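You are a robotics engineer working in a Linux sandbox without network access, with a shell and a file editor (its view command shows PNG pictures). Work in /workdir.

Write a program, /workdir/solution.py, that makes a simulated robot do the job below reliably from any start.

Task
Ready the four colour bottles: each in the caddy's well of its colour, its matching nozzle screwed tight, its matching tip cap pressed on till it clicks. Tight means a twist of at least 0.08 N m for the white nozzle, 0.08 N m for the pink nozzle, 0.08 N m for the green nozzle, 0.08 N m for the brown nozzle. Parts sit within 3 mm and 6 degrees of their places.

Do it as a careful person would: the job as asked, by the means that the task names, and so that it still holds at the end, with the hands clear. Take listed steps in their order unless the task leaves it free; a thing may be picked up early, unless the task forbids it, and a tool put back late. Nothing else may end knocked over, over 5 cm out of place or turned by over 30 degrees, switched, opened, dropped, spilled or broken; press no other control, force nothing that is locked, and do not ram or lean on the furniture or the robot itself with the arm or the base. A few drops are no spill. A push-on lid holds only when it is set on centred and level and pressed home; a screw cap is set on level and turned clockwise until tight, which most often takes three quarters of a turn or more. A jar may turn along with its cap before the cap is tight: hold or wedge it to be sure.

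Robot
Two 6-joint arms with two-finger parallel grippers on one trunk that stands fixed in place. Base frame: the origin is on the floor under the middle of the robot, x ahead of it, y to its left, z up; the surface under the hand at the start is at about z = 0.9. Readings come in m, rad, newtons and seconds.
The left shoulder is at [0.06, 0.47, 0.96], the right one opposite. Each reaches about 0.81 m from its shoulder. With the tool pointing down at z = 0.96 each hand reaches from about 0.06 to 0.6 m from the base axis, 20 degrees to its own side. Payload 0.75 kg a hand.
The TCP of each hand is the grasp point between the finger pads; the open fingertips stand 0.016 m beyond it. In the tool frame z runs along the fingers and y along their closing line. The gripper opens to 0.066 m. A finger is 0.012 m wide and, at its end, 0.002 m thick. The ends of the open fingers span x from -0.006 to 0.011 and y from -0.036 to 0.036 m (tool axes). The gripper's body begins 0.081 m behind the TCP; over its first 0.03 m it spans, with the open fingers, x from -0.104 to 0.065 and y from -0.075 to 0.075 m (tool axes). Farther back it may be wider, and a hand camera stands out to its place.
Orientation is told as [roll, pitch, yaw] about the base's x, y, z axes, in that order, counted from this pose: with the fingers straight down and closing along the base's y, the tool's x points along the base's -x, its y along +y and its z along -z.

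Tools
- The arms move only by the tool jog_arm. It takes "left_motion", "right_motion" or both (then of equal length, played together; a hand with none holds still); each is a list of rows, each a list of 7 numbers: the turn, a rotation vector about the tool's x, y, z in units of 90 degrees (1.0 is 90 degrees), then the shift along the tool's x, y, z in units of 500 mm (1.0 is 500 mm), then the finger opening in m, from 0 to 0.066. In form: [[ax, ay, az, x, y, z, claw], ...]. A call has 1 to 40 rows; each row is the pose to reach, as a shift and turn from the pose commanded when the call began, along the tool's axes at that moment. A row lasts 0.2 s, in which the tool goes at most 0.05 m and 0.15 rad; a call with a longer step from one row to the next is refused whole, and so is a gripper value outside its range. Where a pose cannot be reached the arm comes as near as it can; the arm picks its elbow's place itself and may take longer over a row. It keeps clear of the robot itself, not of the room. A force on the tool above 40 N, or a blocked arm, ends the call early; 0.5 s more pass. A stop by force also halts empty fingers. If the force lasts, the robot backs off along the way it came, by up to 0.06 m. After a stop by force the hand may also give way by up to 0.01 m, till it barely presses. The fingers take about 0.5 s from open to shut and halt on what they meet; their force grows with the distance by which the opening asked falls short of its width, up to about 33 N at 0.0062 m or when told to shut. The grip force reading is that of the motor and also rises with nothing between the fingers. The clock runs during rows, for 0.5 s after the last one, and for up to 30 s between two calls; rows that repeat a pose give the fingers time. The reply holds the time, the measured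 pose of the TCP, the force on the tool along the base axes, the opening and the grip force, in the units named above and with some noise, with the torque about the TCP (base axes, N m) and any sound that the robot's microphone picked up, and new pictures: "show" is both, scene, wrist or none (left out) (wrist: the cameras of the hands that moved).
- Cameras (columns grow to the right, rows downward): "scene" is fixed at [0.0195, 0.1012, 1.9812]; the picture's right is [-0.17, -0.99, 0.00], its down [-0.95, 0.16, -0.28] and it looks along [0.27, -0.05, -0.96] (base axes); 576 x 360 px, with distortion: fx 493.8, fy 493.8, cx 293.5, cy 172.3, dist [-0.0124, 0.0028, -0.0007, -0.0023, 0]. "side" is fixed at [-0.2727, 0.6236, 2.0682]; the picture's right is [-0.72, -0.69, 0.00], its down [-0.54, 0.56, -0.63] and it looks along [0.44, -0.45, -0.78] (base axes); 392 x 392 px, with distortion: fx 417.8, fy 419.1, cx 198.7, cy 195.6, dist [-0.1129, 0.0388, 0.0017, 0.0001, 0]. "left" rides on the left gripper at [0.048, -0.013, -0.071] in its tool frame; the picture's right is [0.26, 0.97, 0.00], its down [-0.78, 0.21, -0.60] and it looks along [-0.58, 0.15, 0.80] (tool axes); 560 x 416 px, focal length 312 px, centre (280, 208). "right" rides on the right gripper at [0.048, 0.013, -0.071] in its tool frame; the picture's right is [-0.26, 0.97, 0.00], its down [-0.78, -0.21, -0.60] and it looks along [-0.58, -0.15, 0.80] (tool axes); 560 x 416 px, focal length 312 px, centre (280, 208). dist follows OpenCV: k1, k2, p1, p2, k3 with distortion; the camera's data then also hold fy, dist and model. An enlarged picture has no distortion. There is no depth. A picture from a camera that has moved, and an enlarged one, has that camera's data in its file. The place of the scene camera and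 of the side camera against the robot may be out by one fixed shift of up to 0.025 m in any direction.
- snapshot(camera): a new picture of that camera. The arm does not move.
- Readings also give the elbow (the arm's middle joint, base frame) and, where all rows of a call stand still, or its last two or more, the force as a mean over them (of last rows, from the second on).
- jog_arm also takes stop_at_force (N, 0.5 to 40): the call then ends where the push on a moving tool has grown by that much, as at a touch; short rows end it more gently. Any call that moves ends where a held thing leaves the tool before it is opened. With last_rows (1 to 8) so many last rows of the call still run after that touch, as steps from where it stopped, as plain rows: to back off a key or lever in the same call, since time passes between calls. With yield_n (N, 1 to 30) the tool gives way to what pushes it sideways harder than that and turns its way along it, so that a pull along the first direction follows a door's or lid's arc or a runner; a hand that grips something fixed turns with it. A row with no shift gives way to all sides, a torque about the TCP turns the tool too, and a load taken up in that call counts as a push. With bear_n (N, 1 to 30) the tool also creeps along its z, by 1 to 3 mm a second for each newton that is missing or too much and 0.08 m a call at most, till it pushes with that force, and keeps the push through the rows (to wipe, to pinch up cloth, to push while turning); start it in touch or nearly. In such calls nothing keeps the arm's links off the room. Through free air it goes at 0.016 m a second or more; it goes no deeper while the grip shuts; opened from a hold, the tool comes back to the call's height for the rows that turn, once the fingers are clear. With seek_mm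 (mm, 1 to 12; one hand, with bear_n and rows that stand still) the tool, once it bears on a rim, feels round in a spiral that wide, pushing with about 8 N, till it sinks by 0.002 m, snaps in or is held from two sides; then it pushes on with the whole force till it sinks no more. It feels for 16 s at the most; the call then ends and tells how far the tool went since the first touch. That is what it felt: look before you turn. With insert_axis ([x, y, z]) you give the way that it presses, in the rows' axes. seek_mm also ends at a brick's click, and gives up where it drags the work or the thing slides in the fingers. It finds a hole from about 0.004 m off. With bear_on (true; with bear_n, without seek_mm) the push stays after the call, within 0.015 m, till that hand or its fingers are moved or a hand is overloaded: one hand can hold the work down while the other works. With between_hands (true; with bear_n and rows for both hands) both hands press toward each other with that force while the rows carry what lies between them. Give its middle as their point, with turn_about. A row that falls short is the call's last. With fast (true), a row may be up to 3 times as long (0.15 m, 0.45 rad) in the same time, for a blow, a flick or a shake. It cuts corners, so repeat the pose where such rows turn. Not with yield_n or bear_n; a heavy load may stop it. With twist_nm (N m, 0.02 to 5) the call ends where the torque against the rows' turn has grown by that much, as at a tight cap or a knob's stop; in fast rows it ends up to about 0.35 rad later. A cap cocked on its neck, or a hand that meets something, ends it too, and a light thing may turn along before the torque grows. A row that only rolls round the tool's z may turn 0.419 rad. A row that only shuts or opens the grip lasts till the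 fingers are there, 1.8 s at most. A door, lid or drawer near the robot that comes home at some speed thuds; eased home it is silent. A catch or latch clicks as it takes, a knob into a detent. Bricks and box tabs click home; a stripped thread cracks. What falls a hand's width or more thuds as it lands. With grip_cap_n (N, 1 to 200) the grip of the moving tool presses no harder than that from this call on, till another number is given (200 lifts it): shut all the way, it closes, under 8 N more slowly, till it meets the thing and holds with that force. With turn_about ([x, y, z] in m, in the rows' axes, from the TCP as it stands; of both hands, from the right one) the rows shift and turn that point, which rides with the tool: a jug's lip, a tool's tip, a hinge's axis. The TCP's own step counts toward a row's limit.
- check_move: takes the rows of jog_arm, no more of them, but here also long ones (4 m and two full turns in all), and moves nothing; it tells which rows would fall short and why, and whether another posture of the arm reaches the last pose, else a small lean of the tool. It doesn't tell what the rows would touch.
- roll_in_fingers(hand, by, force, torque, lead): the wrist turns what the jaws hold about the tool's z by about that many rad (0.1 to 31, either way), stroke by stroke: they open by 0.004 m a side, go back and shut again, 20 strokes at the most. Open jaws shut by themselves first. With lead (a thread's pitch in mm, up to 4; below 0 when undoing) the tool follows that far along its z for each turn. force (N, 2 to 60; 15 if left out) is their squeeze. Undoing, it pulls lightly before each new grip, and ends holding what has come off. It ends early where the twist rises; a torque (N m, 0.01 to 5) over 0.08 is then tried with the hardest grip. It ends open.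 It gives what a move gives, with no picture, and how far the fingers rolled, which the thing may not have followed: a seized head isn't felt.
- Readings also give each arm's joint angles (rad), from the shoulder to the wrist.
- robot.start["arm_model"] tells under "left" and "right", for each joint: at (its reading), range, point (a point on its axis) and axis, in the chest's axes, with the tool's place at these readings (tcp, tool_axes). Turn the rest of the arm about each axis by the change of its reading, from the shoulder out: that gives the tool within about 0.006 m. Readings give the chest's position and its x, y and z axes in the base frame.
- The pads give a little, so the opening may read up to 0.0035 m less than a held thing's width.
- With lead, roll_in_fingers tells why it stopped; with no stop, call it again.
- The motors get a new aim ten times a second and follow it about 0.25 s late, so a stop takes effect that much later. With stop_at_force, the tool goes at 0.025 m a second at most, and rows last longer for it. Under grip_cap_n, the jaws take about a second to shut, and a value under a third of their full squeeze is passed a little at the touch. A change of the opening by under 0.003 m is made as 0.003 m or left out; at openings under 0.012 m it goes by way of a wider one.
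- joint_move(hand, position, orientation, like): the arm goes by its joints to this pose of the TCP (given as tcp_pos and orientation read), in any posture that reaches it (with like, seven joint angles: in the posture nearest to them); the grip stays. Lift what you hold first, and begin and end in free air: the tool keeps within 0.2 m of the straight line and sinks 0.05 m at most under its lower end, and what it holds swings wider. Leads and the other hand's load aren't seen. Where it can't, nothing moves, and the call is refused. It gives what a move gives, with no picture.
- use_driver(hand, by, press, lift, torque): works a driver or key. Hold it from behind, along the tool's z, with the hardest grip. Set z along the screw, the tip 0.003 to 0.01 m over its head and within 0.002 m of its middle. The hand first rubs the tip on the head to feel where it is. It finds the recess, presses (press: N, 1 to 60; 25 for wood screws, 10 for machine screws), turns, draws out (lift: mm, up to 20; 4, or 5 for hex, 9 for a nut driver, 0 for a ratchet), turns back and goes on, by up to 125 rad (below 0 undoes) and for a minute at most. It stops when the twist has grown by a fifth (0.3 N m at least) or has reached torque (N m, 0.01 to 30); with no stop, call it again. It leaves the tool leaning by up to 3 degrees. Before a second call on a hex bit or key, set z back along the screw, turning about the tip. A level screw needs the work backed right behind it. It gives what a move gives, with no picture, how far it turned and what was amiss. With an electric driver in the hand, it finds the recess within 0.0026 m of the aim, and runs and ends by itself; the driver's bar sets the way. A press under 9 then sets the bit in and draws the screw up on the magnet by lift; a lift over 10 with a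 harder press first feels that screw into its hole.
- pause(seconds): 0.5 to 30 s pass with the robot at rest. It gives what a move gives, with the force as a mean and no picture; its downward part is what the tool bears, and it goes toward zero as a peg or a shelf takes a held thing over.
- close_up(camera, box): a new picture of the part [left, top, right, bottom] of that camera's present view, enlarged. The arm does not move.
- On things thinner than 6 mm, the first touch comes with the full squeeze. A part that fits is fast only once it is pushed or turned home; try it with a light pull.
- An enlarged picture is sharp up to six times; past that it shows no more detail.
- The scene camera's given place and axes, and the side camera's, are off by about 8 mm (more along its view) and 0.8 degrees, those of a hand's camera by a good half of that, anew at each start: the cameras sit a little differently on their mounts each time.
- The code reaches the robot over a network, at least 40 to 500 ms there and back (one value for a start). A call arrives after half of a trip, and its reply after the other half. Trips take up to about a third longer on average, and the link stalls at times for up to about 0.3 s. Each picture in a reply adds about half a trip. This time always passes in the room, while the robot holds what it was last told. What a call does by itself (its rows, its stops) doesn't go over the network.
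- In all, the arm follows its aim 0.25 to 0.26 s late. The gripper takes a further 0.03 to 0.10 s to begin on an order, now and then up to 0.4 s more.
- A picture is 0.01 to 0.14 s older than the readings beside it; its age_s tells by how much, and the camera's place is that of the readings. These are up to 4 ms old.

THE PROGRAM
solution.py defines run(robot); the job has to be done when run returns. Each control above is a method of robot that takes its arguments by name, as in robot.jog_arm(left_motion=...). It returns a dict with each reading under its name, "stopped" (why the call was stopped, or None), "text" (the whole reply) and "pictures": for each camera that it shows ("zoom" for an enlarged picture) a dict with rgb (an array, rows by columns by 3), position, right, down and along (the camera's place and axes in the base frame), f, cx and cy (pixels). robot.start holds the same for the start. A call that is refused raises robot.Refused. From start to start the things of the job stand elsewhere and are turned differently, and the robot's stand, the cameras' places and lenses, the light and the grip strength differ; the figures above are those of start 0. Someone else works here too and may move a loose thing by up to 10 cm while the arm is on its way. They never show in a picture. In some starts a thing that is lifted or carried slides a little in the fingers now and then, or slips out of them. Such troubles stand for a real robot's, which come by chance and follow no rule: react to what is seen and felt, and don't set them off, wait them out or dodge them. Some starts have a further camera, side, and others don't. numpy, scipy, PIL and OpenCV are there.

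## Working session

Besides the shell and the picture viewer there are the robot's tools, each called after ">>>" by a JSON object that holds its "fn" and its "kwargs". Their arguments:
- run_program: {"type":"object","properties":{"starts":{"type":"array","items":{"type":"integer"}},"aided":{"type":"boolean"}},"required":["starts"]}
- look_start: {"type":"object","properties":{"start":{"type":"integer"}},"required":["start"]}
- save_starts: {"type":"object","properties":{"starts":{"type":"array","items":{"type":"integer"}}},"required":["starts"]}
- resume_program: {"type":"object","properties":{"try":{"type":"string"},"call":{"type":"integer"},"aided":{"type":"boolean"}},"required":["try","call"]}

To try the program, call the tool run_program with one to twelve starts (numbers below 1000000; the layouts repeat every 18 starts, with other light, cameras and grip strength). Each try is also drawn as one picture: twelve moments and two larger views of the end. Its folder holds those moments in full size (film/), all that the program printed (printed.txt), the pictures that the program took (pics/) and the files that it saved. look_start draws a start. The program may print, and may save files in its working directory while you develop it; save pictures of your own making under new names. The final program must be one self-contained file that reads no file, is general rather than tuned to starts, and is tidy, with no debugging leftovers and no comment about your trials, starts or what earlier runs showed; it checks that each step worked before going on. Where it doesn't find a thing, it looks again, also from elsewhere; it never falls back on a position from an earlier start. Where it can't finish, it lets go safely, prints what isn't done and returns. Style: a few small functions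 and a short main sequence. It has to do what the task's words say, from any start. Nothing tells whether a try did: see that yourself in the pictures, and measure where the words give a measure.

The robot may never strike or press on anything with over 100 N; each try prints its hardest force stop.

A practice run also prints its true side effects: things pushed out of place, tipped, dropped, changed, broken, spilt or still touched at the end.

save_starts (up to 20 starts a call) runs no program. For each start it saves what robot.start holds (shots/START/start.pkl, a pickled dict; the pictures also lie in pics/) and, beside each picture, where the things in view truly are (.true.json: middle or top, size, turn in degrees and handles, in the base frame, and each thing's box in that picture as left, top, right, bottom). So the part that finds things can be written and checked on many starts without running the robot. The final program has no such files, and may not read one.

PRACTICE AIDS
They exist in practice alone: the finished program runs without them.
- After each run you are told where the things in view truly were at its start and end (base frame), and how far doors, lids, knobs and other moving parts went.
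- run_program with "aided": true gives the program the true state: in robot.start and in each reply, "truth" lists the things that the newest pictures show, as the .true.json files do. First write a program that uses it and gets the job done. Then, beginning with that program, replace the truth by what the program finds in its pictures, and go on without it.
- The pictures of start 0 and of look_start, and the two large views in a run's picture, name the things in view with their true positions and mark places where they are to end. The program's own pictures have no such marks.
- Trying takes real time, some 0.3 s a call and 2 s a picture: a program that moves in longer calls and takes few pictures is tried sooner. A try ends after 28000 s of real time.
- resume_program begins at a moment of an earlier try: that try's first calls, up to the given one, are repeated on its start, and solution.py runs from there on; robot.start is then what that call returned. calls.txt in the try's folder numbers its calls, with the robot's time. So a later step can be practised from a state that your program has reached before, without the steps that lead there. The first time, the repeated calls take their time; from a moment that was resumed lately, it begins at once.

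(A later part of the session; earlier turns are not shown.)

```bash
cd /workdir; cat > tools_truth.py <<'E'
import json,glob,pickle,sys
for s in range(18):
    th={}
    for f in glob.glob(f'shots/{s}/pics/*.true.json'):
        for t in json.load(open(f))['things']: th[t['name']]=t
    st=pickle.load(open(f'shots/{s}/start.pkl','rb'))
    print('== start',s, st['left_tcp_pos'], st['right_tcp_pos'], st['chest position'], list(st['pictures']))
    for n,t in sorted(th.items(), key=lambda x:x[0].split()[::-1]):
        print('  ',n.ljust(24),t['centre'],t.get('size'),t.get('yaw'),t.get('tilt'),t.get('foot_top_z'))
E
python3 tools_truth.py | head -330
```

```text
== start 0 [0.3964, 0.4698, 1.1206] [0.3027, -0.2894, 1.127] [-0.0001, -0.0, 0.9601] ['scene', 'right', 'left', 'side']
   bottle board             [0.355, 0.285, 0.904] [0.19, 0.18, 0.008] -90.0 0 [0.9, 0.908]
   nozzle board             [0.355, -0.285, 0.907] [0.21, 0.16, 0.014] -90.0 0 [0.9, 0.914]
   brown squeeze bottle     [0.4, 0.33, 0.967] [0.045, 0.045, 0.119] -76.0 0 [0.908, 1.027]
   green squeeze bottle     [0.33, 0.321, 0.967] [0.045, 0.045, 0.119] -7.0 0 [0.908, 1.027]
   pink squeeze bottle      [0.31, 0.24, 0.967] [0.045, 0.045, 0.119] -92.0 0 [0.908, 1.027]
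   white squeeze bottle     [0.4, 0.24, 0.967] [0.045, 0.045, 0.119] -100.0 0 [0.908, 1.027]
   digital scale tare button [0.544, 0.48, 0.919] None None None None
   colour caddy             [0.389, -0.008, 0.921] [0.288, 0.09, 0.042] -96.0 0 [0.9, 0.942]
   brown tip cap            [0.315, -0.31, 0.917] [0.013, 0.013, 0.019] -90.0 0 [0.908, 0.927]
   green tip cap            [0.478, -0.271, 0.906] [0.013, 0.013, 0.019] 74.0 90 [0.9, 0.913]
   pink tip cap             [0.265, -0.093, 0.906] [0.013, 0.013, 0.019] 117.0 90 [0.9, 0.913]
   white tip cap            [0.343, -0.282, 0.914] [0.013, 0.013, 0.019] -55.0 90 [0.908, 0.921]
   brown nozzle             [0.387, -0.26, 0.93] [0.03, 0.03, 0.045] -90.0 0 [0.908, 0.953]
   green nozzle             [0.324, -0.461, 0.915] [0.03, 0.03, 0.045] 114.0 90 [0.9, 0.93]
   pink nozzle              [0.247, -0.298, 0.911] [0.03, 0.03, 0.045] -168.0 114 [0.883, 0.938]
   white nozzle             [0.395, -0.31, 0.93] [0.03, 0.03, 0.045] -90.0 0 [0.908, 0.953]
== start 1 [0.2823, 0.0659, 1.1236] [0.278, -0.2195, 1.1255] [0.0, -0.0001, 0.9601] ['scene', 'right', 'left', 'side']
   bottle board             [0.355, 0.286, 0.904] [0.19, 0.18, 0.008] -93.0 0 [0.9, 0.908]
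   nozzle board             [0.355, -0.302, 0.907] [0.21, 0.16, 0.014] -82.0 0 [0.9, 0.914]
   brown squeeze bottle     [0.389, 0.331, 0.967] [0.045, 0.045, 0.119] -71.0 0 [0.908, 1.027]
   green squeeze bottle     [0.309, 0.309, 0.967] [0.045, 0.045, 0.119] -20.0 0 [0.908, 1.027]
   pink squeeze bottle      [0.308, 0.243, 0.967] [0.045, 0.045, 0.119] -95.0 0 [0.908, 1.027]
   white squeeze bottle     [0.398, 0.238, 0.967] [0.045, 0.045, 0.119] -103.0 0 [0.908, 1.027]
   colour caddy             [0.39, 0.0, 0.921] [0.288, 0.09, 0.042] -90.0 0 [0.9, 0.942]
   brown tip cap            [0.288, -0.322, 0.915] [0.013, 0.013, 0.019] 49.0 90 [0.906, 0.923]
   green tip cap            [0.293, -0.151, 0.906] [0.013, 0.013, 0.019] 123.0 90 [0.9, 0.913]
   pink tip cap             [0.316, -0.021, 0.906] [0.013, 0.013, 0.019] -9.0 90 [0.9, 0.913]
   white tip cap            [0.348, -0.278, 0.914] [0.013, 0.013, 0.019] -75.0 90 [0.907, 0.922]
   colour bottle leaflet    [0.578, -0.007, 1.033] [0.42, 0.193, 0.265] -86.0 0 [0.9, 1.165]
   brown nozzle             [0.384, -0.273, 0.93] [0.03, 0.03, 0.045] -82.0 0 [0.908, 0.953]
   green nozzle             [0.284, 0.09, 0.915] [0.03, 0.03, 0.045] 98.0 90 [0.9, 0.93]
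   pink nozzle              [0.382, -0.192, 0.923] [0.03, 0.03, 0.045] -56.0 90 [0.906, 0.94]
   white nozzle             [0.398, -0.322, 0.93] [0.03, 0.03, 0.045] -82.0 0 [0.908, 0.953]
== start 2 [0.2754, 0.0906, 1.125] [0.2643, -0.1183, 1.1253] [-0.0001, -0.0001, 0.9599] ['scene', 'right', 'left', 'side']
   bottle board             [0.355, 0.335, 0.904] [0.19, 0.18, 0.008] -90.0 0 [0.9, 0.908]
   nozzle board             [0.355, -0.235, 0.907] [0.21, 0.16, 0.014] -90.0 0 [0.9, 0.914]
   brown squeeze bottle     [0.4, 0.38, 0.967] [0.045, 0.045, 0.119] -76.0 0 [0.908, 1.027]
   green squeeze bottle     [0.31, 0.38, 0.967] [0.045, 0.045, 0.119] -84.0 0 [0.908, 1.027]
   pink squeeze bottle      [0.31, 0.29, 0.967] [0.045, 0.045, 0.119] -92.0 0 [0.908, 1.027]
   white squeeze bottle     [0.4, 0.29, 0.967] [0.045, 0.045, 0.119] -100.0 0 [0.908, 1.027]
   colour caddy             [0.361, 0.069, 0.921] [0.288, 0.09, 0.042] 87.0 0 [0.9, 0.942]
   brown tip cap            [0.316, -0.242, 0.914] [0.013, 0.013, 0.019] -138.0 90 [0.908, 0.921]
   green tip cap            [0.471, -0.31, 0.906] [0.013, 0.013, 0.019] 132.0 90 [0.9, 0.913]
   pink tip cap             [0.257, -0.383, 0.906] [0.013, 0.013, 0.019] -121.0 90 [0.9, 0.913]
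   white tip cap            [0.36, -0.27, 0.914] [0.013, 0.013, 0.019] -124.0 90 [0.908, 0.921]
   colour bottle leaflet    [0.578, 0.055, 1.033] [0.42, 0.193, 0.265] -93.0 0 [0.9, 1.165]
   brown nozzle             [0.387, -0.21, 0.93] [0.03, 0.03, 0.045] -90.0 0 [0.908, 0.953]
   green nozzle             [0.261, 0.009, 0.915] [0.03, 0.03, 0.045] -166.0 90 [0.9, 0.93]
   pink nozzle              [0.506, -0.206, 0.915] [0.03, 0.03, 0.045] 105.0 90 [0.9, 0.93]
   white nozzle             [0.395, -0.26, 0.93] [0.03, 0.03, 0.045] -90.0 0 [0.908, 0.953]
== start 3 [0.3967, 0.4714, 1.1207] [0.2783, -0.3649, 1.1268] [0.0, -0.0, 0.96] ['scene', 'right', 'left', 'side']
   nozzle board             [0.344, -0.395, 0.907] [0.21, 0.16, 0.014] -89.0 0 [0.9, 0.914]
   brown squeeze bottle     [0.4, 0.23, 0.967] [0.045, 0.045, 0.119] -76.0 0 [0.908, 1.027]
   green squeeze bottle     [0.31, 0.23, 0.967] [0.045, 0.045, 0.119] -84.0 0 [0.908, 1.027]
   pink squeeze bottle      [0.31, 0.14, 0.967] [0.045, 0.045, 0.119] -92.0 0 [0.908, 1.027]
   white squeeze bottle     [0.4, 0.14, 0.967] [0.045, 0.045, 0.119] -100.0 0 [0.908, 1.027]
   digital scale tare button [0.544, 0.38, 0.919] None None None None
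   colour caddy             [0.408, -0.085, 0.921] [0.288, 0.09, 0.042] -93.0 0 [0.9, 0.942]
   brown tip cap            [0.331, -0.429, 0.914] [0.013, 0.013, 0.019] 33.0 90 [0.908, 0.921]
   green tip cap            [0.42, -0.616, 0.906] [0.013, 0.013, 0.019] -5.0 90 [0.9, 0.913]
   pink tip cap             [0.298, -0.106, 0.906] [0.013, 0.013, 0.019] 144.0 90 [0.9, 0.913]
   white tip cap            [0.336, -0.366, 0.914] [0.013, 0.013, 0.019] 92.0 90 [0.908, 0.921]
   brown nozzle             [0.376, -0.37, 0.93] [0.03, 0.03, 0.045] -89.0 0 [0.908, 0.953]
   green nozzle             [0.286, -0.179, 0.915] [0.03, 0.03, 0.045] -122.0 90 [0.9, 0.93]
   pink nozzle              [0.487, -0.391, 0.915] [0.03, 0.03, 0.045] -178.0 90 [0.9, 0.93]
   white nozzle             [0.384, -0.42, 0.93] [0.03, 0.03, 0.045] -89.0 0 [0.908, 0.953]
   digital scale            [0.63, 0.435, 0.909] [0.17, 0.22, 0.018] -90.0 0 [0.9, 0.918]
== start 4 [0.2693, 0.1088, 1.1245] [0.265, -0.1159, 1.1244] [0.0001, -0.0, 0.9599] ['scene', 'right', 'left', 'side']
   bottle board             [0.355, 0.385, 0.904] [0.19, 0.18, 0.008] -90.0 0 [0.9, 0.908]
   nozzle board             [0.355, -0.185, 0.907] [0.21, 0.16, 0.014] -90.0 0 [0.9, 0.914]
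   brown squeeze bottle     [0.4, 0.43, 0.967] [0.045, 0.045, 0.119] -76.0 0 [0.908, 1.027]
   green squeeze bottle     [0.31, 0.43, 0.967] [0.045, 0.045, 0.119] -84.0 0 [0.908, 1.027]
   pink squeeze bottle      [0.31, 0.34, 0.967] [0.045, 0.045, 0.119] -92.0 0 [0.908, 1.027]
   white squeeze bottle     [0.4, 0.34, 0.967] [0.045, 0.045, 0.119] -100.0 0 [0.908, 1.027]
   colour caddy             [0.37, 0.117, 0.921] [0.288, 0.09, 0.042] -100.0 0 [0.9, 0.942]
   brown tip cap            [0.311, -0.193, 0.914] [0.013, 0.013, 0.019] 12.0 90 [0.908, 0.921]
   green tip cap            [0.375, -0.272, 0.914] [0.013, 0.013, 0.019] 116.0 90 [0.908, 0.921]
   pink tip cap             [0.511, -0.197, 0.906] [0.013, 0.013, 0.019] 56.0 90 [0.9, 0.913]
   white tip cap            [0.315, -0.16, 0.917] [0.013, 0.013, 0.019] -90.0 0 [0.908, 0.927]
   colour bottle leaflet    [0.571, 0.072, 1.033] [0.42, 0.193, 0.265] -92.0 0 [0.9, 1.165]
   brown nozzle             [0.387, -0.16, 0.93] [0.03, 0.03, 0.045] -90.0 0 [0.908, 0.953]
   green nozzle             [0.42, -0.39, 0.915] [0.03, 0.03, 0.045] 99.0 90 [0.9, 0.93]
   pink nozzle              [0.244, -0.28, 0.915] [0.03, 0.03, 0.045] -175.0 90 [0.9, 0.93]
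   white nozzle             [0.395, -0.21, 0.93] [0.03, 0.03, 0.045] -90.0 0 [0.908, 0.953]
== start 5 [0.3007, 0.4704, 1.1597] [0.3106, -0.2807, 1.1656] [0.0001, 0.0001, 0.9599] ['scene', 'right', 'left', 'side']
   bottle board             [0.405, 0.235, 0.904] [0.19, 0.18, 0.008] -90.0 0 [0.9, 0.908]
   nozzle board             [0.405, -0.335, 0.907] [0.21, 0.16, 0.014] -90.0 0 [0.9, 0.914]
   brown squeeze bottle     [0.45, 0.28, 0.967] [0.045, 0.045, 0.119] -76.0 0 [0.908, 1.027]
   green squeeze bottle     [0.363, 0.261, 0.967] [0.045, 0.045, 0.119] 31.0 0 [0.908, 1.027]
   pink squeeze bottle      [0.36, 0.19, 0.967] [0.045, 0.045, 0.119] -92.0 0 [0.908, 1.027]
   white squeeze bottle     [0.43, 0.197, 0.967] [0.045, 0.045, 0.119] 90.0 0 [0.908, 1.027]
   digital scale tare button [0.594, 0.43, 0.919] None None None None
   colour caddy             [0.433, -0.052, 0.921] [0.288, 0.09, 0.042] -82.0 0 [0.9, 0.942]
   brown tip cap            [0.395, -0.327, 0.914] [0.013, 0.013, 0.019] 18.0 90 [0.908, 0.921]
   green tip cap            [0.43, -0.525, 0.906] [0.013, 0.013, 0.019] 26.0 90 [0.9, 0.913]
   pink tip cap             [0.313, 0.01, 0.906] [0.013, 0.013, 0.019] 110.0 90 [0.9, 0.913]
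   white tip cap            [0.358, -0.351, 0.914] [0.013, 0.013, 0.019] -176.0 90 [0.908, 0.921]
   brown nozzle             [0.437, -0.31, 0.93] [0.03, 0.03, 0.045] -90.0 0 [0.908, 0.953]
   green nozzle             [0.543, -0.443, 0.915] [0.03, 0.03, 0.045] -61.0 90 [0.9, 0.93]
   pink nozzle              [0.548, -0.319, 0.915] [0.03, 0.03, 0.045] 167.0 90 [0.9, 0.93]
   white nozzle             [0.445, -0.36, 0.93] [0.03, 0.03, 0.045] -90.0 0 [0.908, 0.953]
== start 6 [0.2845, 0.0532, 1.1238] [0.2777, -0.2202, 1.1258] [0.0, 0.0001, 0.9599] ['scene', 'right', 'left', 'side']
   bottle board             [0.455, 0.235, 0.904] [0.19, 0.18, 0.008] -90.0 0 [0.9, 0.908]
   nozzle board             [0.455, -0.335, 0.907] [0.21, 0.16, 0.014] -90.0 0 [0.9, 0.914]
   brown squeeze bottle     [0.5, 0.28, 0.967] [0.045, 0.045, 0.119] -76.0 0 [0.908, 1.027]
   green squeeze bottle     [0.41, 0.28, 0.967] [0.045, 0.045, 0.119] -84.0 0 [0.908, 1.027]
   pink squeeze bottle      [0.41, 0.19, 0.967] [0.045, 0.045, 0.119] -92.0 0 [0.908, 1.027]
   white squeeze bottle     [0.5, 0.19, 0.967] [0.045, 0.045, 0.119] -100.0 0 [0.908, 1.027]
   colour caddy             [0.47, -0.023, 0.921] [0.288, 0.09, 0.042] -92.0 0 [0.9, 0.942]
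   brown tip cap            [0.429, -0.366, 0.914] [0.013, 0.013, 0.019] 102.0 90 [0.908, 0.921]
   green tip cap            [0.347, -0.352, 0.906] [0.013, 0.013, 0.019] -34.0 90 [0.9, 0.913]
   pink tip cap             [0.371, -0.154, 0.906] [0.013, 0.013, 0.019] 105.0 90 [0.9, 0.913]
   white tip cap            [0.451, -0.327, 0.914] [0.013, 0.013, 0.019] 115.0 90 [0.908, 0.921]
   colour bottle leaflet    [0.68, -0.025, 1.033] [0.42, 0.193, 0.265] -86.0 0 [0.9, 1.165]
   brown nozzle             [0.487, -0.31, 0.93] [0.03, 0.03, 0.045] -90.0 0 [0.908, 0.953]
   green nozzle             [0.53, -0.232, 0.923] [0.03, 0.03, 0.045] 56.0 90 [0.908, 0.938]
   pink nozzle              [0.388, -0.246, 0.923] [0.03, 0.03, 0.045] -17.0 90 [0.908, 0.938]
   white nozzle             [0.495, -0.36, 0.93] [0.03, 0.03, 0.045] -90.0 0 [0.908, 0.953]
== start 7 [0.3002, 0.4696, 1.1596] [0.2857, -0.3063, 1.1666] [0.0001, -0.0001, 0.9601] ['scene', 'right', 'left', 'side']
   bottle board             [0.355, 0.285, 0.904] [0.19, 0.18, 0.008] -90.0 0 [0.9, 0.908]
   nozzle board             [0.355, -0.285, 0.907] [0.21, 0.16, 0.014] -90.0 0 [0.9, 0.914]
   brown squeeze bottle     [0.4, 0.33, 0.967] [0.045, 0.045, 0.119] -76.0 0 [0.908, 1.027]
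   green squeeze bottle     [0.31, 0.33, 0.967] [0.045, 0.045, 0.119] -84.0 0 [0.908, 1.027]
   pink squeeze bottle      [0.31, 0.24, 0.967] [0.045, 0.045, 0.119] -92.0 0 [0.908, 1.027]
   white squeeze bottle     [0.4, 0.24, 0.967] [0.045, 0.045, 0.119] -100.0 0 [0.908, 1.027]
   digital scale tare button [0.544, 0.48, 0.919] None None None None
   colour caddy             [0.343, -0.007, 0.921] [0.288, 0.09, 0.042] 63.0 0 [0.9, 0.942]
   brown tip cap            [0.346, -0.276, 0.914] [0.013, 0.013, 0.019] 59.0 90 [0.908, 0.921]
   green tip cap            [0.551, -0.256, 0.906] [0.013, 0.013, 0.019] -27.0 90 [0.9, 0.913]
   pink tip cap             [0.402, -0.35, 0.914] [0.013, 0.013, 0.019] -96.0 90 [0.908, 0.921]
   white tip cap            [0.315, -0.26, 0.917] [0.013, 0.013, 0.019] -90.0 0 [0.908, 0.927]
   brown nozzle             [0.387, -0.26, 0.93] [0.03, 0.03, 0.045] -90.0 0 [0.908, 0.953]
   green nozzle             [0.395, -0.21, 0.93] [0.03, 0.03, 0.045] -90.0 0 [0.908, 0.953]
   pink nozzle              [0.297, -0.446, 0.915] [0.03, 0.03, 0.045] 92.0 90 [0.9, 0.93]
   white nozzle             [0.395, -0.31, 0.93] [0.03, 0.03, 0.045] -90.0 0 [0.908, 0.953]
== start 8 [0.3962, 0.4717, 1.1182] [0.3204, -0.2698, 1.1259] [-0.0001, 0.0, 0.96] ['scene', 'right', 'left', 'side']
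   bottle board             [0.405, 0.235, 0.904] [0.19, 0.18, 0.008] -90.0 0 [0.9, 0.908]
   nozzle board             [0.405, -0.335, 0.907] [0.21, 0.16, 0.014] -90.0 0 [0.9, 0.914]
   brown squeeze bottle     [0.45, 0.28, 0.967] [0.045, 0.045, 0.119] -76.0 0 [0.908, 1.027]
   green squeeze bottle     [0.36, 0.28, 0.967] [0.045, 0.045, 0.119] -84.0 0 [0.908, 1.027]
   pink squeeze bottle      [0.36, 0.19, 0.967] [0.045, 0.045, 0.119] -92.0 0 [0.908, 1.027]
   white squeeze bottle     [0.448, 0.207, 0.967] [0.045, 0.045, 0.119] 46.0 0 [0.908, 1.027]
   digital scale tare button [0.594, 0.43, 0.919] None None None None
   colour caddy             [0.434, -0.048, 0.921] [0.288, 0.09, 0.042] -101.0 0 [0.9, 0.942]
   brown tip cap            [0.359, -0.378, 0.914] [0.013, 0.013, 0.019] -136.0 90 [0.908, 0.921]
   green tip cap            [0.514, -0.55, 0.906] [0.013, 0.013, 0.019] 72.0 90 [0.9, 0.913]
   pink tip cap             [0.297, -0.428, 0.906] [0.013, 0.013, 0.019] -138.0 90 [0.897, 0.915]
   white tip cap            [0.399, -0.368, 0.914] [0.013, 0.013, 0.019] -153.0 90 [0.908, 0.921]
   brown nozzle             [0.437, -0.31, 0.93] [0.03, 0.03, 0.045] -90.0 0 [0.908, 0.953]
   green nozzle             [0.509, -0.444, 0.915] [0.03, 0.03, 0.045] -114.0 90 [0.9, 0.93]
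   pink nozzle              [0.292, -0.353, 0.911] [0.03, 0.03, 0.045] -180.0 114 [0.885, 0.938]
   white nozzle             [0.445, -0.36, 0.93] [0.03, 0.03, 0.045] -90.0 0 [0.908, 0.953]
== start 9 [0.3001, 0.4691, 1.1561] [0.2845, -0.3074, 1.1502] [-0.0, 0.0002, 0.9599] ['scene', 'right', 'left', 'side']
   bottle board             [0.355, 0.185, 0.904] [0.19, 0.18, 0.008] -90.0 0 [0.9, 0.908]
   nozzle board             [0.347, -0.379, 0.907] [0.21, 0.16, 0.014] -92.0 0 [0.9, 0.914]
   brown squeeze bottle     [0.4, 0.23, 0.967] [0.045, 0.045, 0.119] -76.0 0 [0.908, 1.027]
   green squeeze bottle     [0.31, 0.23, 0.967] [0.045, 0.045, 0.119] -84.0 0 [0.908, 1.027]
   pink squeeze bottle      [0.311, 0.156, 0.967] [0.045, 0.045, 0.119] -54.0 0 [0.908, 1.027]
   white squeeze bottle     [0.4, 0.14, 0.967] [0.045, 0.045, 0.119] -100.0 0 [0.908, 1.027]
   digital scale tare button [0.544, 0.38, 0.919] None None None None
   colour caddy             [0.371, -0.077, 0.921] [0.288, 0.09, 0.042] -88.0 0 [0.9, 0.942]
   brown tip cap            [0.326, -0.361, 0.914] [0.013, 0.013, 0.019] 16.0 90 [0.908, 0.921]
   green tip cap            [0.454, -0.449, 0.906] [0.013, 0.013, 0.019] -35.0 90 [0.899, 0.914]
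   pink tip cap             [0.505, -0.452, 0.906] [0.013, 0.013, 0.019] 140.0 90 [0.9, 0.913]
   white tip cap            [0.34, -0.393, 0.914] [0.013, 0.013, 0.019] -31.0 90 [0.908, 0.921]
   brown nozzle             [0.38, -0.356, 0.93] [0.03, 0.03, 0.045] -92.0 0 [0.908, 0.953]
   green nozzle             [0.476, -0.266, 0.911] [0.03, 0.03, 0.045] 139.0 114 [0.884, 0.938]
   pink nozzle              [0.525, -0.375, 0.915] [0.03, 0.03, 0.045] 102.0 90 [0.9, 0.93]
   white nozzle             [0.386, -0.406, 0.93] [0.03, 0.03, 0.045] -92.0 0 [0.908, 0.953]
== start 10 [0.3004, 0.47, 1.1559] [0.3168, -0.2726, 1.1585] [0.0, -0.0, 0.9601] ['scene', 'right', 'left', 'side']
   bottle board             [0.405, 0.235, 0.904] [0.19, 0.18, 0.008] -90.0 0 [0.9, 0.908]
   nozzle board             [0.405, -0.335, 0.907] [0.21, 0.16, 0.014] -90.0 0 [0.9, 0.914]
   brown squeeze bottle     [0.439, 0.257, 0.967] [0.045, 0.045, 0.119] 107.0 0 [0.908, 1.027]
   green squeeze bottle     [0.365, 0.266, 0.967] [0.045, 0.045, 0.119] 54.0 0 [0.908, 1.027]
   pink squeeze bottle      [0.36, 0.19, 0.967] [0.045, 0.045, 0.119] -92.0 0 [0.908, 1.027]
   white squeeze bottle     [0.45, 0.19, 0.967] [0.045, 0.045, 0.119] -100.0 0 [0.908, 1.027]
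   digital scale tare button [0.594, 0.43, 0.919] None None None None
   colour caddy             [0.424, -0.042, 0.921] [0.288, 0.09, 0.042] -92.0 0 [0.9, 0.942]
   brown tip cap            [0.408, -0.359, 0.914] [0.013, 0.013, 0.019] 81.0 90 [0.908, 0.921]
   green tip cap            [0.541, -0.277, 0.906] [0.013, 0.013, 0.019] -111.0 90 [0.9, 0.913]
   pink tip cap             [0.297, -0.386, 0.906] [0.013, 0.013, 0.019] -28.0 90 [0.9, 0.913]
   white tip cap            [0.396, -0.293, 0.914] [0.013, 0.013, 0.019] -35.0 90 [0.908, 0.921]
   brown nozzle             [0.437, -0.31, 0.93] [0.03, 0.03, 0.045] -90.0 0 [0.908, 0.953]
   green nozzle             [0.497, -0.333, 0.915] [0.03, 0.03, 0.045] -131.0 90 [0.9, 0.93]
   pink nozzle              [0.326, -0.299, 0.923] [0.03, 0.03, 0.045] 142.0 90 [0.908, 0.938]
   white nozzle             [0.372, -0.357, 0.923] [0.03, 0.03, 0.045] 89.0 90 [0.908, 0.938]
== start 11 [0.286, 0.048, 1.124] [0.2965, -0.1947, 1.1535] [-0.0002, -0.0002, 0.9601] ['scene', 'right', 'left', 'side']
   bottle board             [0.355, 0.335, 0.904] [0.19, 0.18, 0.008] -90.0 0 [0.9, 0.908]
   nozzle board             [0.355, -0.235, 0.907] [0.21, 0.16, 0.014] -90.0 0 [0.9, 0.914]
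   brown squeeze bottle     [0.4, 0.38, 0.967] [0.045, 0.045, 0.119] -76.0 0 [0.908, 1.027]
   green squeeze bottle     [0.31, 0.38, 0.967] [0.045, 0.045, 0.119] -84.0 0 [0.908, 1.027]
   pink squeeze bottle      [0.31, 0.29, 0.967] [0.045, 0.045, 0.119] -92.0 0 [0.908, 1.027]
   white squeeze bottle     [0.4, 0.29, 0.967] [0.045, 0.045, 0.119] -100.0 0 [0.908, 1.027]
   colour caddy             [0.396, 0.075, 0.921] [0.288, 0.09, 0.042] -88.0 0 [0.9, 0.942]
   brown tip cap            [0.315, -0.26, 0.917] [0.013, 0.013, 0.019] -90.0 0 [0.908, 0.927]
   green tip cap            [0.28, -0.426, 0.906] [0.013, 0.013, 0.019] 12.0 90 [0.9, 0.913]
   pink tip cap             [0.277, 0.021, 0.906] [0.013, 0.013, 0.019] 106.0 90 [0.9, 0.913]
   white tip cap            [0.315, -0.21, 0.917] [0.013, 0.013, 0.019] -90.0 0 [0.908, 0.927]
   colour bottle leaflet    [0.576, 0.053, 1.033] [0.42, 0.193, 0.265] -91.0 0 [0.9, 1.165]
   brown nozzle             [0.387, -0.21, 0.93] [0.03, 0.03, 0.045] -90.0 0 [0.908, 0.953]
   green nozzle             [0.513, -0.229, 0.915] [0.03, 0.03, 0.045] -82.0 90 [0.9, 0.93]
   pink nozzle              [0.509, -0.383, 0.915] [0.03, 0.03, 0.045] 179.0 90 [0.9, 0.93]
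   white nozzle             [0.395, -0.26, 0.93] [0.03, 0.03, 0.045] -90.0 0 [0.908, 0.953]
== start 12 [0.2734, 0.0963, 1.1236] [0.3044, -0.1811, 1.1249] [-0.0, -0.0001, 0.9601] ['scene', 'right', 'left', 'side']
   bottle board             [0.455, 0.285, 0.904] [0.19, 0.18, 0.008] -90.0 0 [0.9, 0.908]
   nozzle board             [0.455, -0.285, 0.907] [0.21, 0.16, 0.014] -90.0 0 [0.9, 0.914]
   brown squeeze bottle     [0.481, 0.313, 0.967] [0.045, 0.045, 0.119] -158.0 0 [0.908, 1.027]
   green squeeze bottle     [0.41, 0.33, 0.967] [0.045, 0.045, 0.119] -84.0 0 [0.908, 1.027]
   pink squeeze bottle      [0.41, 0.24, 0.967] [0.045, 0.045, 0.119] -92.0 0 [0.908, 1.027]
   white squeeze bottle     [0.5, 0.24, 0.967] [0.045, 0.045, 0.119] -100.0 0 [0.908, 1.027]
   colour caddy             [0.493, 0.004, 0.921] [0.288, 0.09, 0.042] -97.0 0 [0.9, 0.942]
   brown tip cap            [0.439, -0.311, 0.914] [0.013, 0.013, 0.019] 62.0 90 [0.908, 0.921]
   green tip cap            [0.577, -0.41, 0.906] [0.013, 0.013, 0.019] -105.0 90 [0.9, 0.913]
   pink tip cap             [0.385, 0.156, 0.906] [0.013, 0.013, 0.019] 150.0 90 [0.9, 0.913]
   white tip cap            [0.415, -0.26, 0.917] [0.013, 0.013, 0.019] -90.0 0 [0.908, 0.927]
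   colour bottle leaflet    [0.686, -0.013, 1.033] [0.42, 0.193, 0.265] -91.0 0 [0.9, 1.165]
   brown nozzle             [0.487, -0.26, 0.93] [0.03, 0.03, 0.045] -90.0 0 [0.908, 0.953]
   green nozzle             [0.522, -0.501, 0.915] [0.03, 0.03, 0.045] 23.0 90 [0.9, 0.93]
   pink nozzle              [0.496, -0.211, 0.923] [0.03, 0.03, 0.045] -140.0 90 [0.908, 0.938]
   white nozzle             [0.495, -0.31, 0.93] [0.03, 0.03, 0.045] -90.0 0 [0.908, 0.953]
== start 13 [0.282, 0.0683, 1.1251] [0.312, -0.1665, 1.1256] [-0.0, 0.0003, 0.96] ['scene', 'right', 'left', 'side']
   bottle board             [0.402, 0.331, 0.904] [0.19, 0.18, 0.008] -92.0 0 [0.9, 0.908]
   nozzle board             [0.405, -0.235, 0.907] [0.21, 0.16, 0.014] -90.0 0 [0.9, 0.914]
   brown squeeze bottle     [0.449, 0.374, 0.967] [0.045, 0.045, 0.119] -78.0 0 [0.908, 1.027]
   green squeeze bottle     [0.359, 0.378, 0.967] [0.045, 0.045, 0.119] -86.0 0 [0.908, 1.027]
   pink squeeze bottle      [0.355, 0.288, 0.967] [0.045, 0.045, 0.119] -94.0 0 [0.908, 1.027]
   white squeeze bottle     [0.43, 0.286, 0.967] [0.045, 0.045, 0.119] -140.0 0 [0.908, 1.027]
   colour caddy             [0.392, 0.061, 0.921] [0.288, 0.09, 0.042] -114.0 0 [0.9, 0.942]
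   brown tip cap            [0.371, -0.239, 0.914] [0.013, 0.013, 0.019] -25.0 90 [0.908, 0.921]
   green tip cap            [0.333, -0.279, 0.914] [0.013, 0.013, 0.019] 5.0 90 [0.908, 0.921]
   pink tip cap             [0.479, -0.226, 0.914] [0.013, 0.013, 0.019] -37.0 90 [0.908, 0.921]
   white tip cap            [0.374, -0.19, 0.914] [0.013, 0.013, 0.019] -173.0 90 [0.908, 0.921]
   colour bottle leaflet    [0.631, 0.029, 1.033] [0.42, 0.193, 0.265] -90.0 0 [0.9, 1.165]
   brown nozzle             [0.437, -0.21, 0.93] [0.03, 0.03, 0.045] -90.0 0 [0.908, 0.953]
   green nozzle             [0.537, -0.263, 0.915] [0.03, 0.03, 0.045] 120.0 90 [0.9, 0.93]
   pink nozzle              [0.558, -0.39, 0.915] [0.03, 0.03, 0.045] 48.0 90 [0.9, 0.93]
   white nozzle             [0.411, -0.256, 0.923] [0.03, 0.03, 0.045] 180.0 90 [0.908, 0.938]
== start 14 [0.3004, 0.4711, 1.1565] [0.2882, -0.3522, 1.1613] [-0.0, -0.0, 0.9599] ['scene', 'right', 'left', 'side']
   bottle board             [0.355, 0.185, 0.904] [0.19, 0.18, 0.008] -90.0 0 [0.9, 0.908]
   nozzle board             [0.37, -0.394, 0.907] [0.21, 0.16, 0.014] -93.0 0 [0.9, 0.914]
   brown squeeze bottle     [0.4, 0.23, 0.967] [0.045, 0.045, 0.119] -76.0 0 [0.908, 1.027]
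   green squeeze bottle     [0.31, 0.23, 0.967] [0.045, 0.045, 0.119] -84.0 0 [0.908, 1.027]
   pink squeeze bottle      [0.31, 0.14, 0.967] [0.045, 0.045, 0.119] -92.0 0 [0.908, 1.027]
   white squeeze bottle     [0.38, 0.159, 0.967] [0.045, 0.045, 0.119] -84.0 0 [0.908, 1.027]
   digital scale tare button [0.544, 0.38, 0.919] None None None None
   colour caddy             [0.348, -0.09, 0.921] [0.288, 0.09, 0.042] -86.0 0 [0.9, 0.942]
   brown tip cap            [0.366, -0.364, 0.914] [0.013, 0.013, 0.019] 164.0 90 [0.908, 0.921]
   green tip cap            [0.34, -0.493, 0.914] [0.013, 0.013, 0.019] -143.0 90 [0.908, 0.921]
   pink tip cap             [0.266, -0.172, 0.906] [0.013, 0.013, 0.019] 180.0 90 [0.9, 0.913]
   white tip cap            [0.329, -0.355, 0.914] [0.013, 0.013, 0.019] -109.0 90 [0.908, 0.921]
   brown nozzle             [0.403, -0.37, 0.93] [0.03, 0.03, 0.045] -93.0 0 [0.908, 0.953]
   green nozzle             [0.277, -0.417, 0.911] [0.03, 0.03, 0.045] -16.0 114 [0.885, 0.937]
   pink nozzle              [0.428, -0.307, 0.923] [0.03, 0.03, 0.045] -173.0 90 [0.908, 0.938]
   white nozzle             [0.341, -0.439, 0.923] [0.03, 0.03, 0.045] -115.0 90 [0.908, 0.938]
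== start 15 [0.265, 0.1184, 1.1508] [0.2721, -0.0973, 1.1244] [-0.0, -0.0001, 0.96] ['scene', 'right', 'left', 'side']
   bottle board             [0.355, 0.385, 0.904] [0.19, 0.18, 0.008] -90.0 0 [0.9, 0.908]
   nozzle board             [0.355, -0.185, 0.907] [0.21, 0.16, 0.014] -90.0 0 [0.9, 0.914]
   brown squeeze bottle     [0.4, 0.43, 0.967] [0.045, 0.045, 0.119] -76.0 0 [0.908, 1.027]
   green squeeze bottle     [0.31, 0.43, 0.967] [0.045, 0.045, 0.119] -84.0 0 [0.908, 1.027]
   pink squeeze bottle      [0.31, 0.34, 0.967] [0.045, 0.045, 0.119] -92.0 0 [0.908, 1.027]
   white squeeze bottle     [0.4, 0.34, 0.967] [0.045, 0.045, 0.119] -100.0 0 [0.908, 1.027]
   colour caddy             [0.397, 0.111, 0.921] [0.288, 0.09, 0.042] -88.0 0 [0.9, 0.942]
   brown tip cap            [0.349, -0.224, 0.914] [0.013, 0.013, 0.019] 74.0 90 [0.907, 0.922]
   green tip cap            [0.299, -0.033, 0.906] [0.013, 0.013, 0.019] -35.0 90 [0.9, 0.913]
   pink tip cap             [0.301, 0.057, 0.906] [0.013, 0.013, 0.019] 58.0 90 [0.9, 0.913]
   white tip cap            [0.315, -0.172, 0.914] [0.013, 0.013, 0.019] 90.0 90 [0.907, 0.922]
   colour bottle leaflet    [0.577, 0.089, 1.033] [0.42, 0.193, 0.265] -85.0 0 [0.9, 1.165]
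   brown nozzle             [0.387, -0.16, 0.93] [0.03, 0.03, 0.045] -90.0 0 [0.908, 0.953]
   green nozzle             [0.474, -0.201, 0.915] [0.03, 0.03, 0.045] -68.0 90 [0.9, 0.93]
   pink nozzle              [0.39, -0.352, 0.911] [0.03, 0.03, 0.045] 21.0 114 [0.883, 0.94]
   white nozzle             [0.395, -0.21, 0.93] [0.03, 0.03, 0.045] -90.0 0 [0.908, 0.953]
== start 16 [0.3967, 0.4686, 1.1185] [0.3067, -0.2853, 1.1258] [-0.0001, -0.0001, 0.9603] ['scene', 'right', 'left', 'side']
   bottle board             [0.352, 0.286, 0.904] [0.19, 0.18, 0.008] -88.0 0 [0.9, 0.908]
   nozzle board             [0.361, -0.284, 0.907] [0.21, 0.16, 0.014] -89.0 0 [0.9, 0.914]
   brown squeeze bottle     [0.395, 0.333, 0.967] [0.045, 0.045, 0.119] -74.0 0 [0.908, 1.027]
   green squeeze bottle     [0.305, 0.33, 0.967] [0.045, 0.045, 0.119] -82.0 0 [0.908, 1.027]
   pink squeeze bottle      [0.309, 0.24, 0.967] [0.045, 0.045, 0.119] -90.0 0 [0.908, 1.027]
   white squeeze bottle     [0.399, 0.243, 0.967] [0.045, 0.045, 0.119] -98.0 0 [0.908, 1.027]
   digital scale tare button [0.544, 0.48, 0.919] None None None None
   colour caddy             [0.375, 0.003, 0.921] [0.288, 0.09, 0.042] -104.0 0 [0.9, 0.942]
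   brown tip cap            [0.321, -0.31, 0.917] [0.013, 0.013, 0.019] -89.0 0 [0.908, 0.927]
   green tip cap            [0.248, -0.19, 0.907] [0.013, 0.013, 0.019] 56.0 90 [0.899, 0.914]
   pink tip cap             [0.532, -0.314, 0.906] [0.013, 0.013, 0.019] 105.0 90 [0.9, 0.913]
   white tip cap            [0.321, -0.26, 0.917] [0.013, 0.013, 0.019] -89.0 0 [0.908, 0.927]
   brown nozzle             [0.393, -0.259, 0.93] [0.03, 0.03, 0.045] -89.0 0 [0.908, 0.953]
   green nozzle             [0.363, -0.497, 0.915] [0.03, 0.03, 0.045] -142.0 90 [0.9, 0.93]
   pink nozzle              [0.246, -0.269, 0.915] [0.03, 0.03, 0.045] -22.0 90 [0.9, 0.93]
   white nozzle             [0.401, -0.309, 0.93] [0.03, 0.03, 0.045] -89.0 0 [0.908, 0.953]
== start 17 [0.2788, 0.08, 1.1241] [0.3049, -0.1787, 1.1252] [-0.0, 0.0001, 0.96] ['scene', 'right', 'left', 'side']
   bottle board             [0.355, 0.335, 0.904] [0.19, 0.18, 0.008] -90.0 0 [0.9, 0.908]
   nozzle board             [0.355, -0.235, 0.907] [0.21, 0.16, 0.014] -90.0 0 [0.9, 0.914]
   brown squeeze bottle     [0.4, 0.38, 0.967] [0.045, 0.045, 0.119] -76.0 0 [0.908, 1.027]
   green squeeze bottle     [0.31, 0.38, 0.967] [0.045, 0.045, 0.119] -84.0 0 [0.908, 1.027]
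   pink squeeze bottle      [0.31, 0.29, 0.967] [0.045, 0.045, 0.119] -92.0 0 [0.908, 1.027]
   white squeeze bottle     [0.4, 0.29, 0.967] [0.045, 0.045, 0.119] -100.0 0 [0.908, 1.027]
   colour caddy             [0.395, 0.032, 0.921] [0.288, 0.09, 0.042] -91.0 0 [0.9, 0.942]
   brown tip cap            [0.315, -0.26, 0.917] [0.013, 0.013, 0.019] -90.0 0 [0.908, 0.927]
   green tip cap            [0.262, -0.049, 0.906] [0.013, 0.013, 0.019] -135.0 90 [0.9, 0.913]
   pink tip cap             [0.416, -0.385, 0.906] [0.013, 0.013, 0.019] 23.0 90 [0.9, 0.913]
   white tip cap            [0.35, -0.254, 0.914] [0.013, 0.013, 0.019] -25.0 90 [0.908, 0.921]
   colour bottle leaflet    [0.573, 0.041, 1.033] [0.42, 0.193, 0.265] -87.0 0 [0.9, 1.165]
   brown nozzle             [0.387, -0.21, 0.93] [0.03, 0.03, 0.045] -90.0 0 [0.908, 0.953]
   green nozzle             [0.297, 0.003, 0.915] [0.03, 0.03, 0.045] -21.0 90 [0.9, 0.93]
   pink nozzle              [0.273, -0.228, 0.923] [0.03, 0.03, 0.045] 170.0 90 [0.908, 0.938]
   white nozzle             [0.395, -0.26, 0.93] [0.03, 0.03, 0.045] -90.0 0 [0.908, 0.953]
```

```bash
cd /workdir; mkdir -p v; python3 -c "
import pickle,cv2,numpy as np
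for g in range(3):
    ims=[]
    for s in range(6*g,6*g+6):
        st=pickle.load(open(f'shots/{s}/start.pkl','rb'))
        im=st['pictures']['scene']['rgb'][:,:,::-1].copy()
        im=cv2.resize(im,(864,540),interpolation=cv2.INTER_CUBIC)
        cv2.putText(im,str(s),(10,30),0,1,(0,255,255),2)
        ims.append(im)
    cv2.imwrite(f'v/m{g}.png',np.vstack([np.hstack(ims[i:i+2]) for i in (0,2,4)]))
"
```

```text
(no output)
```

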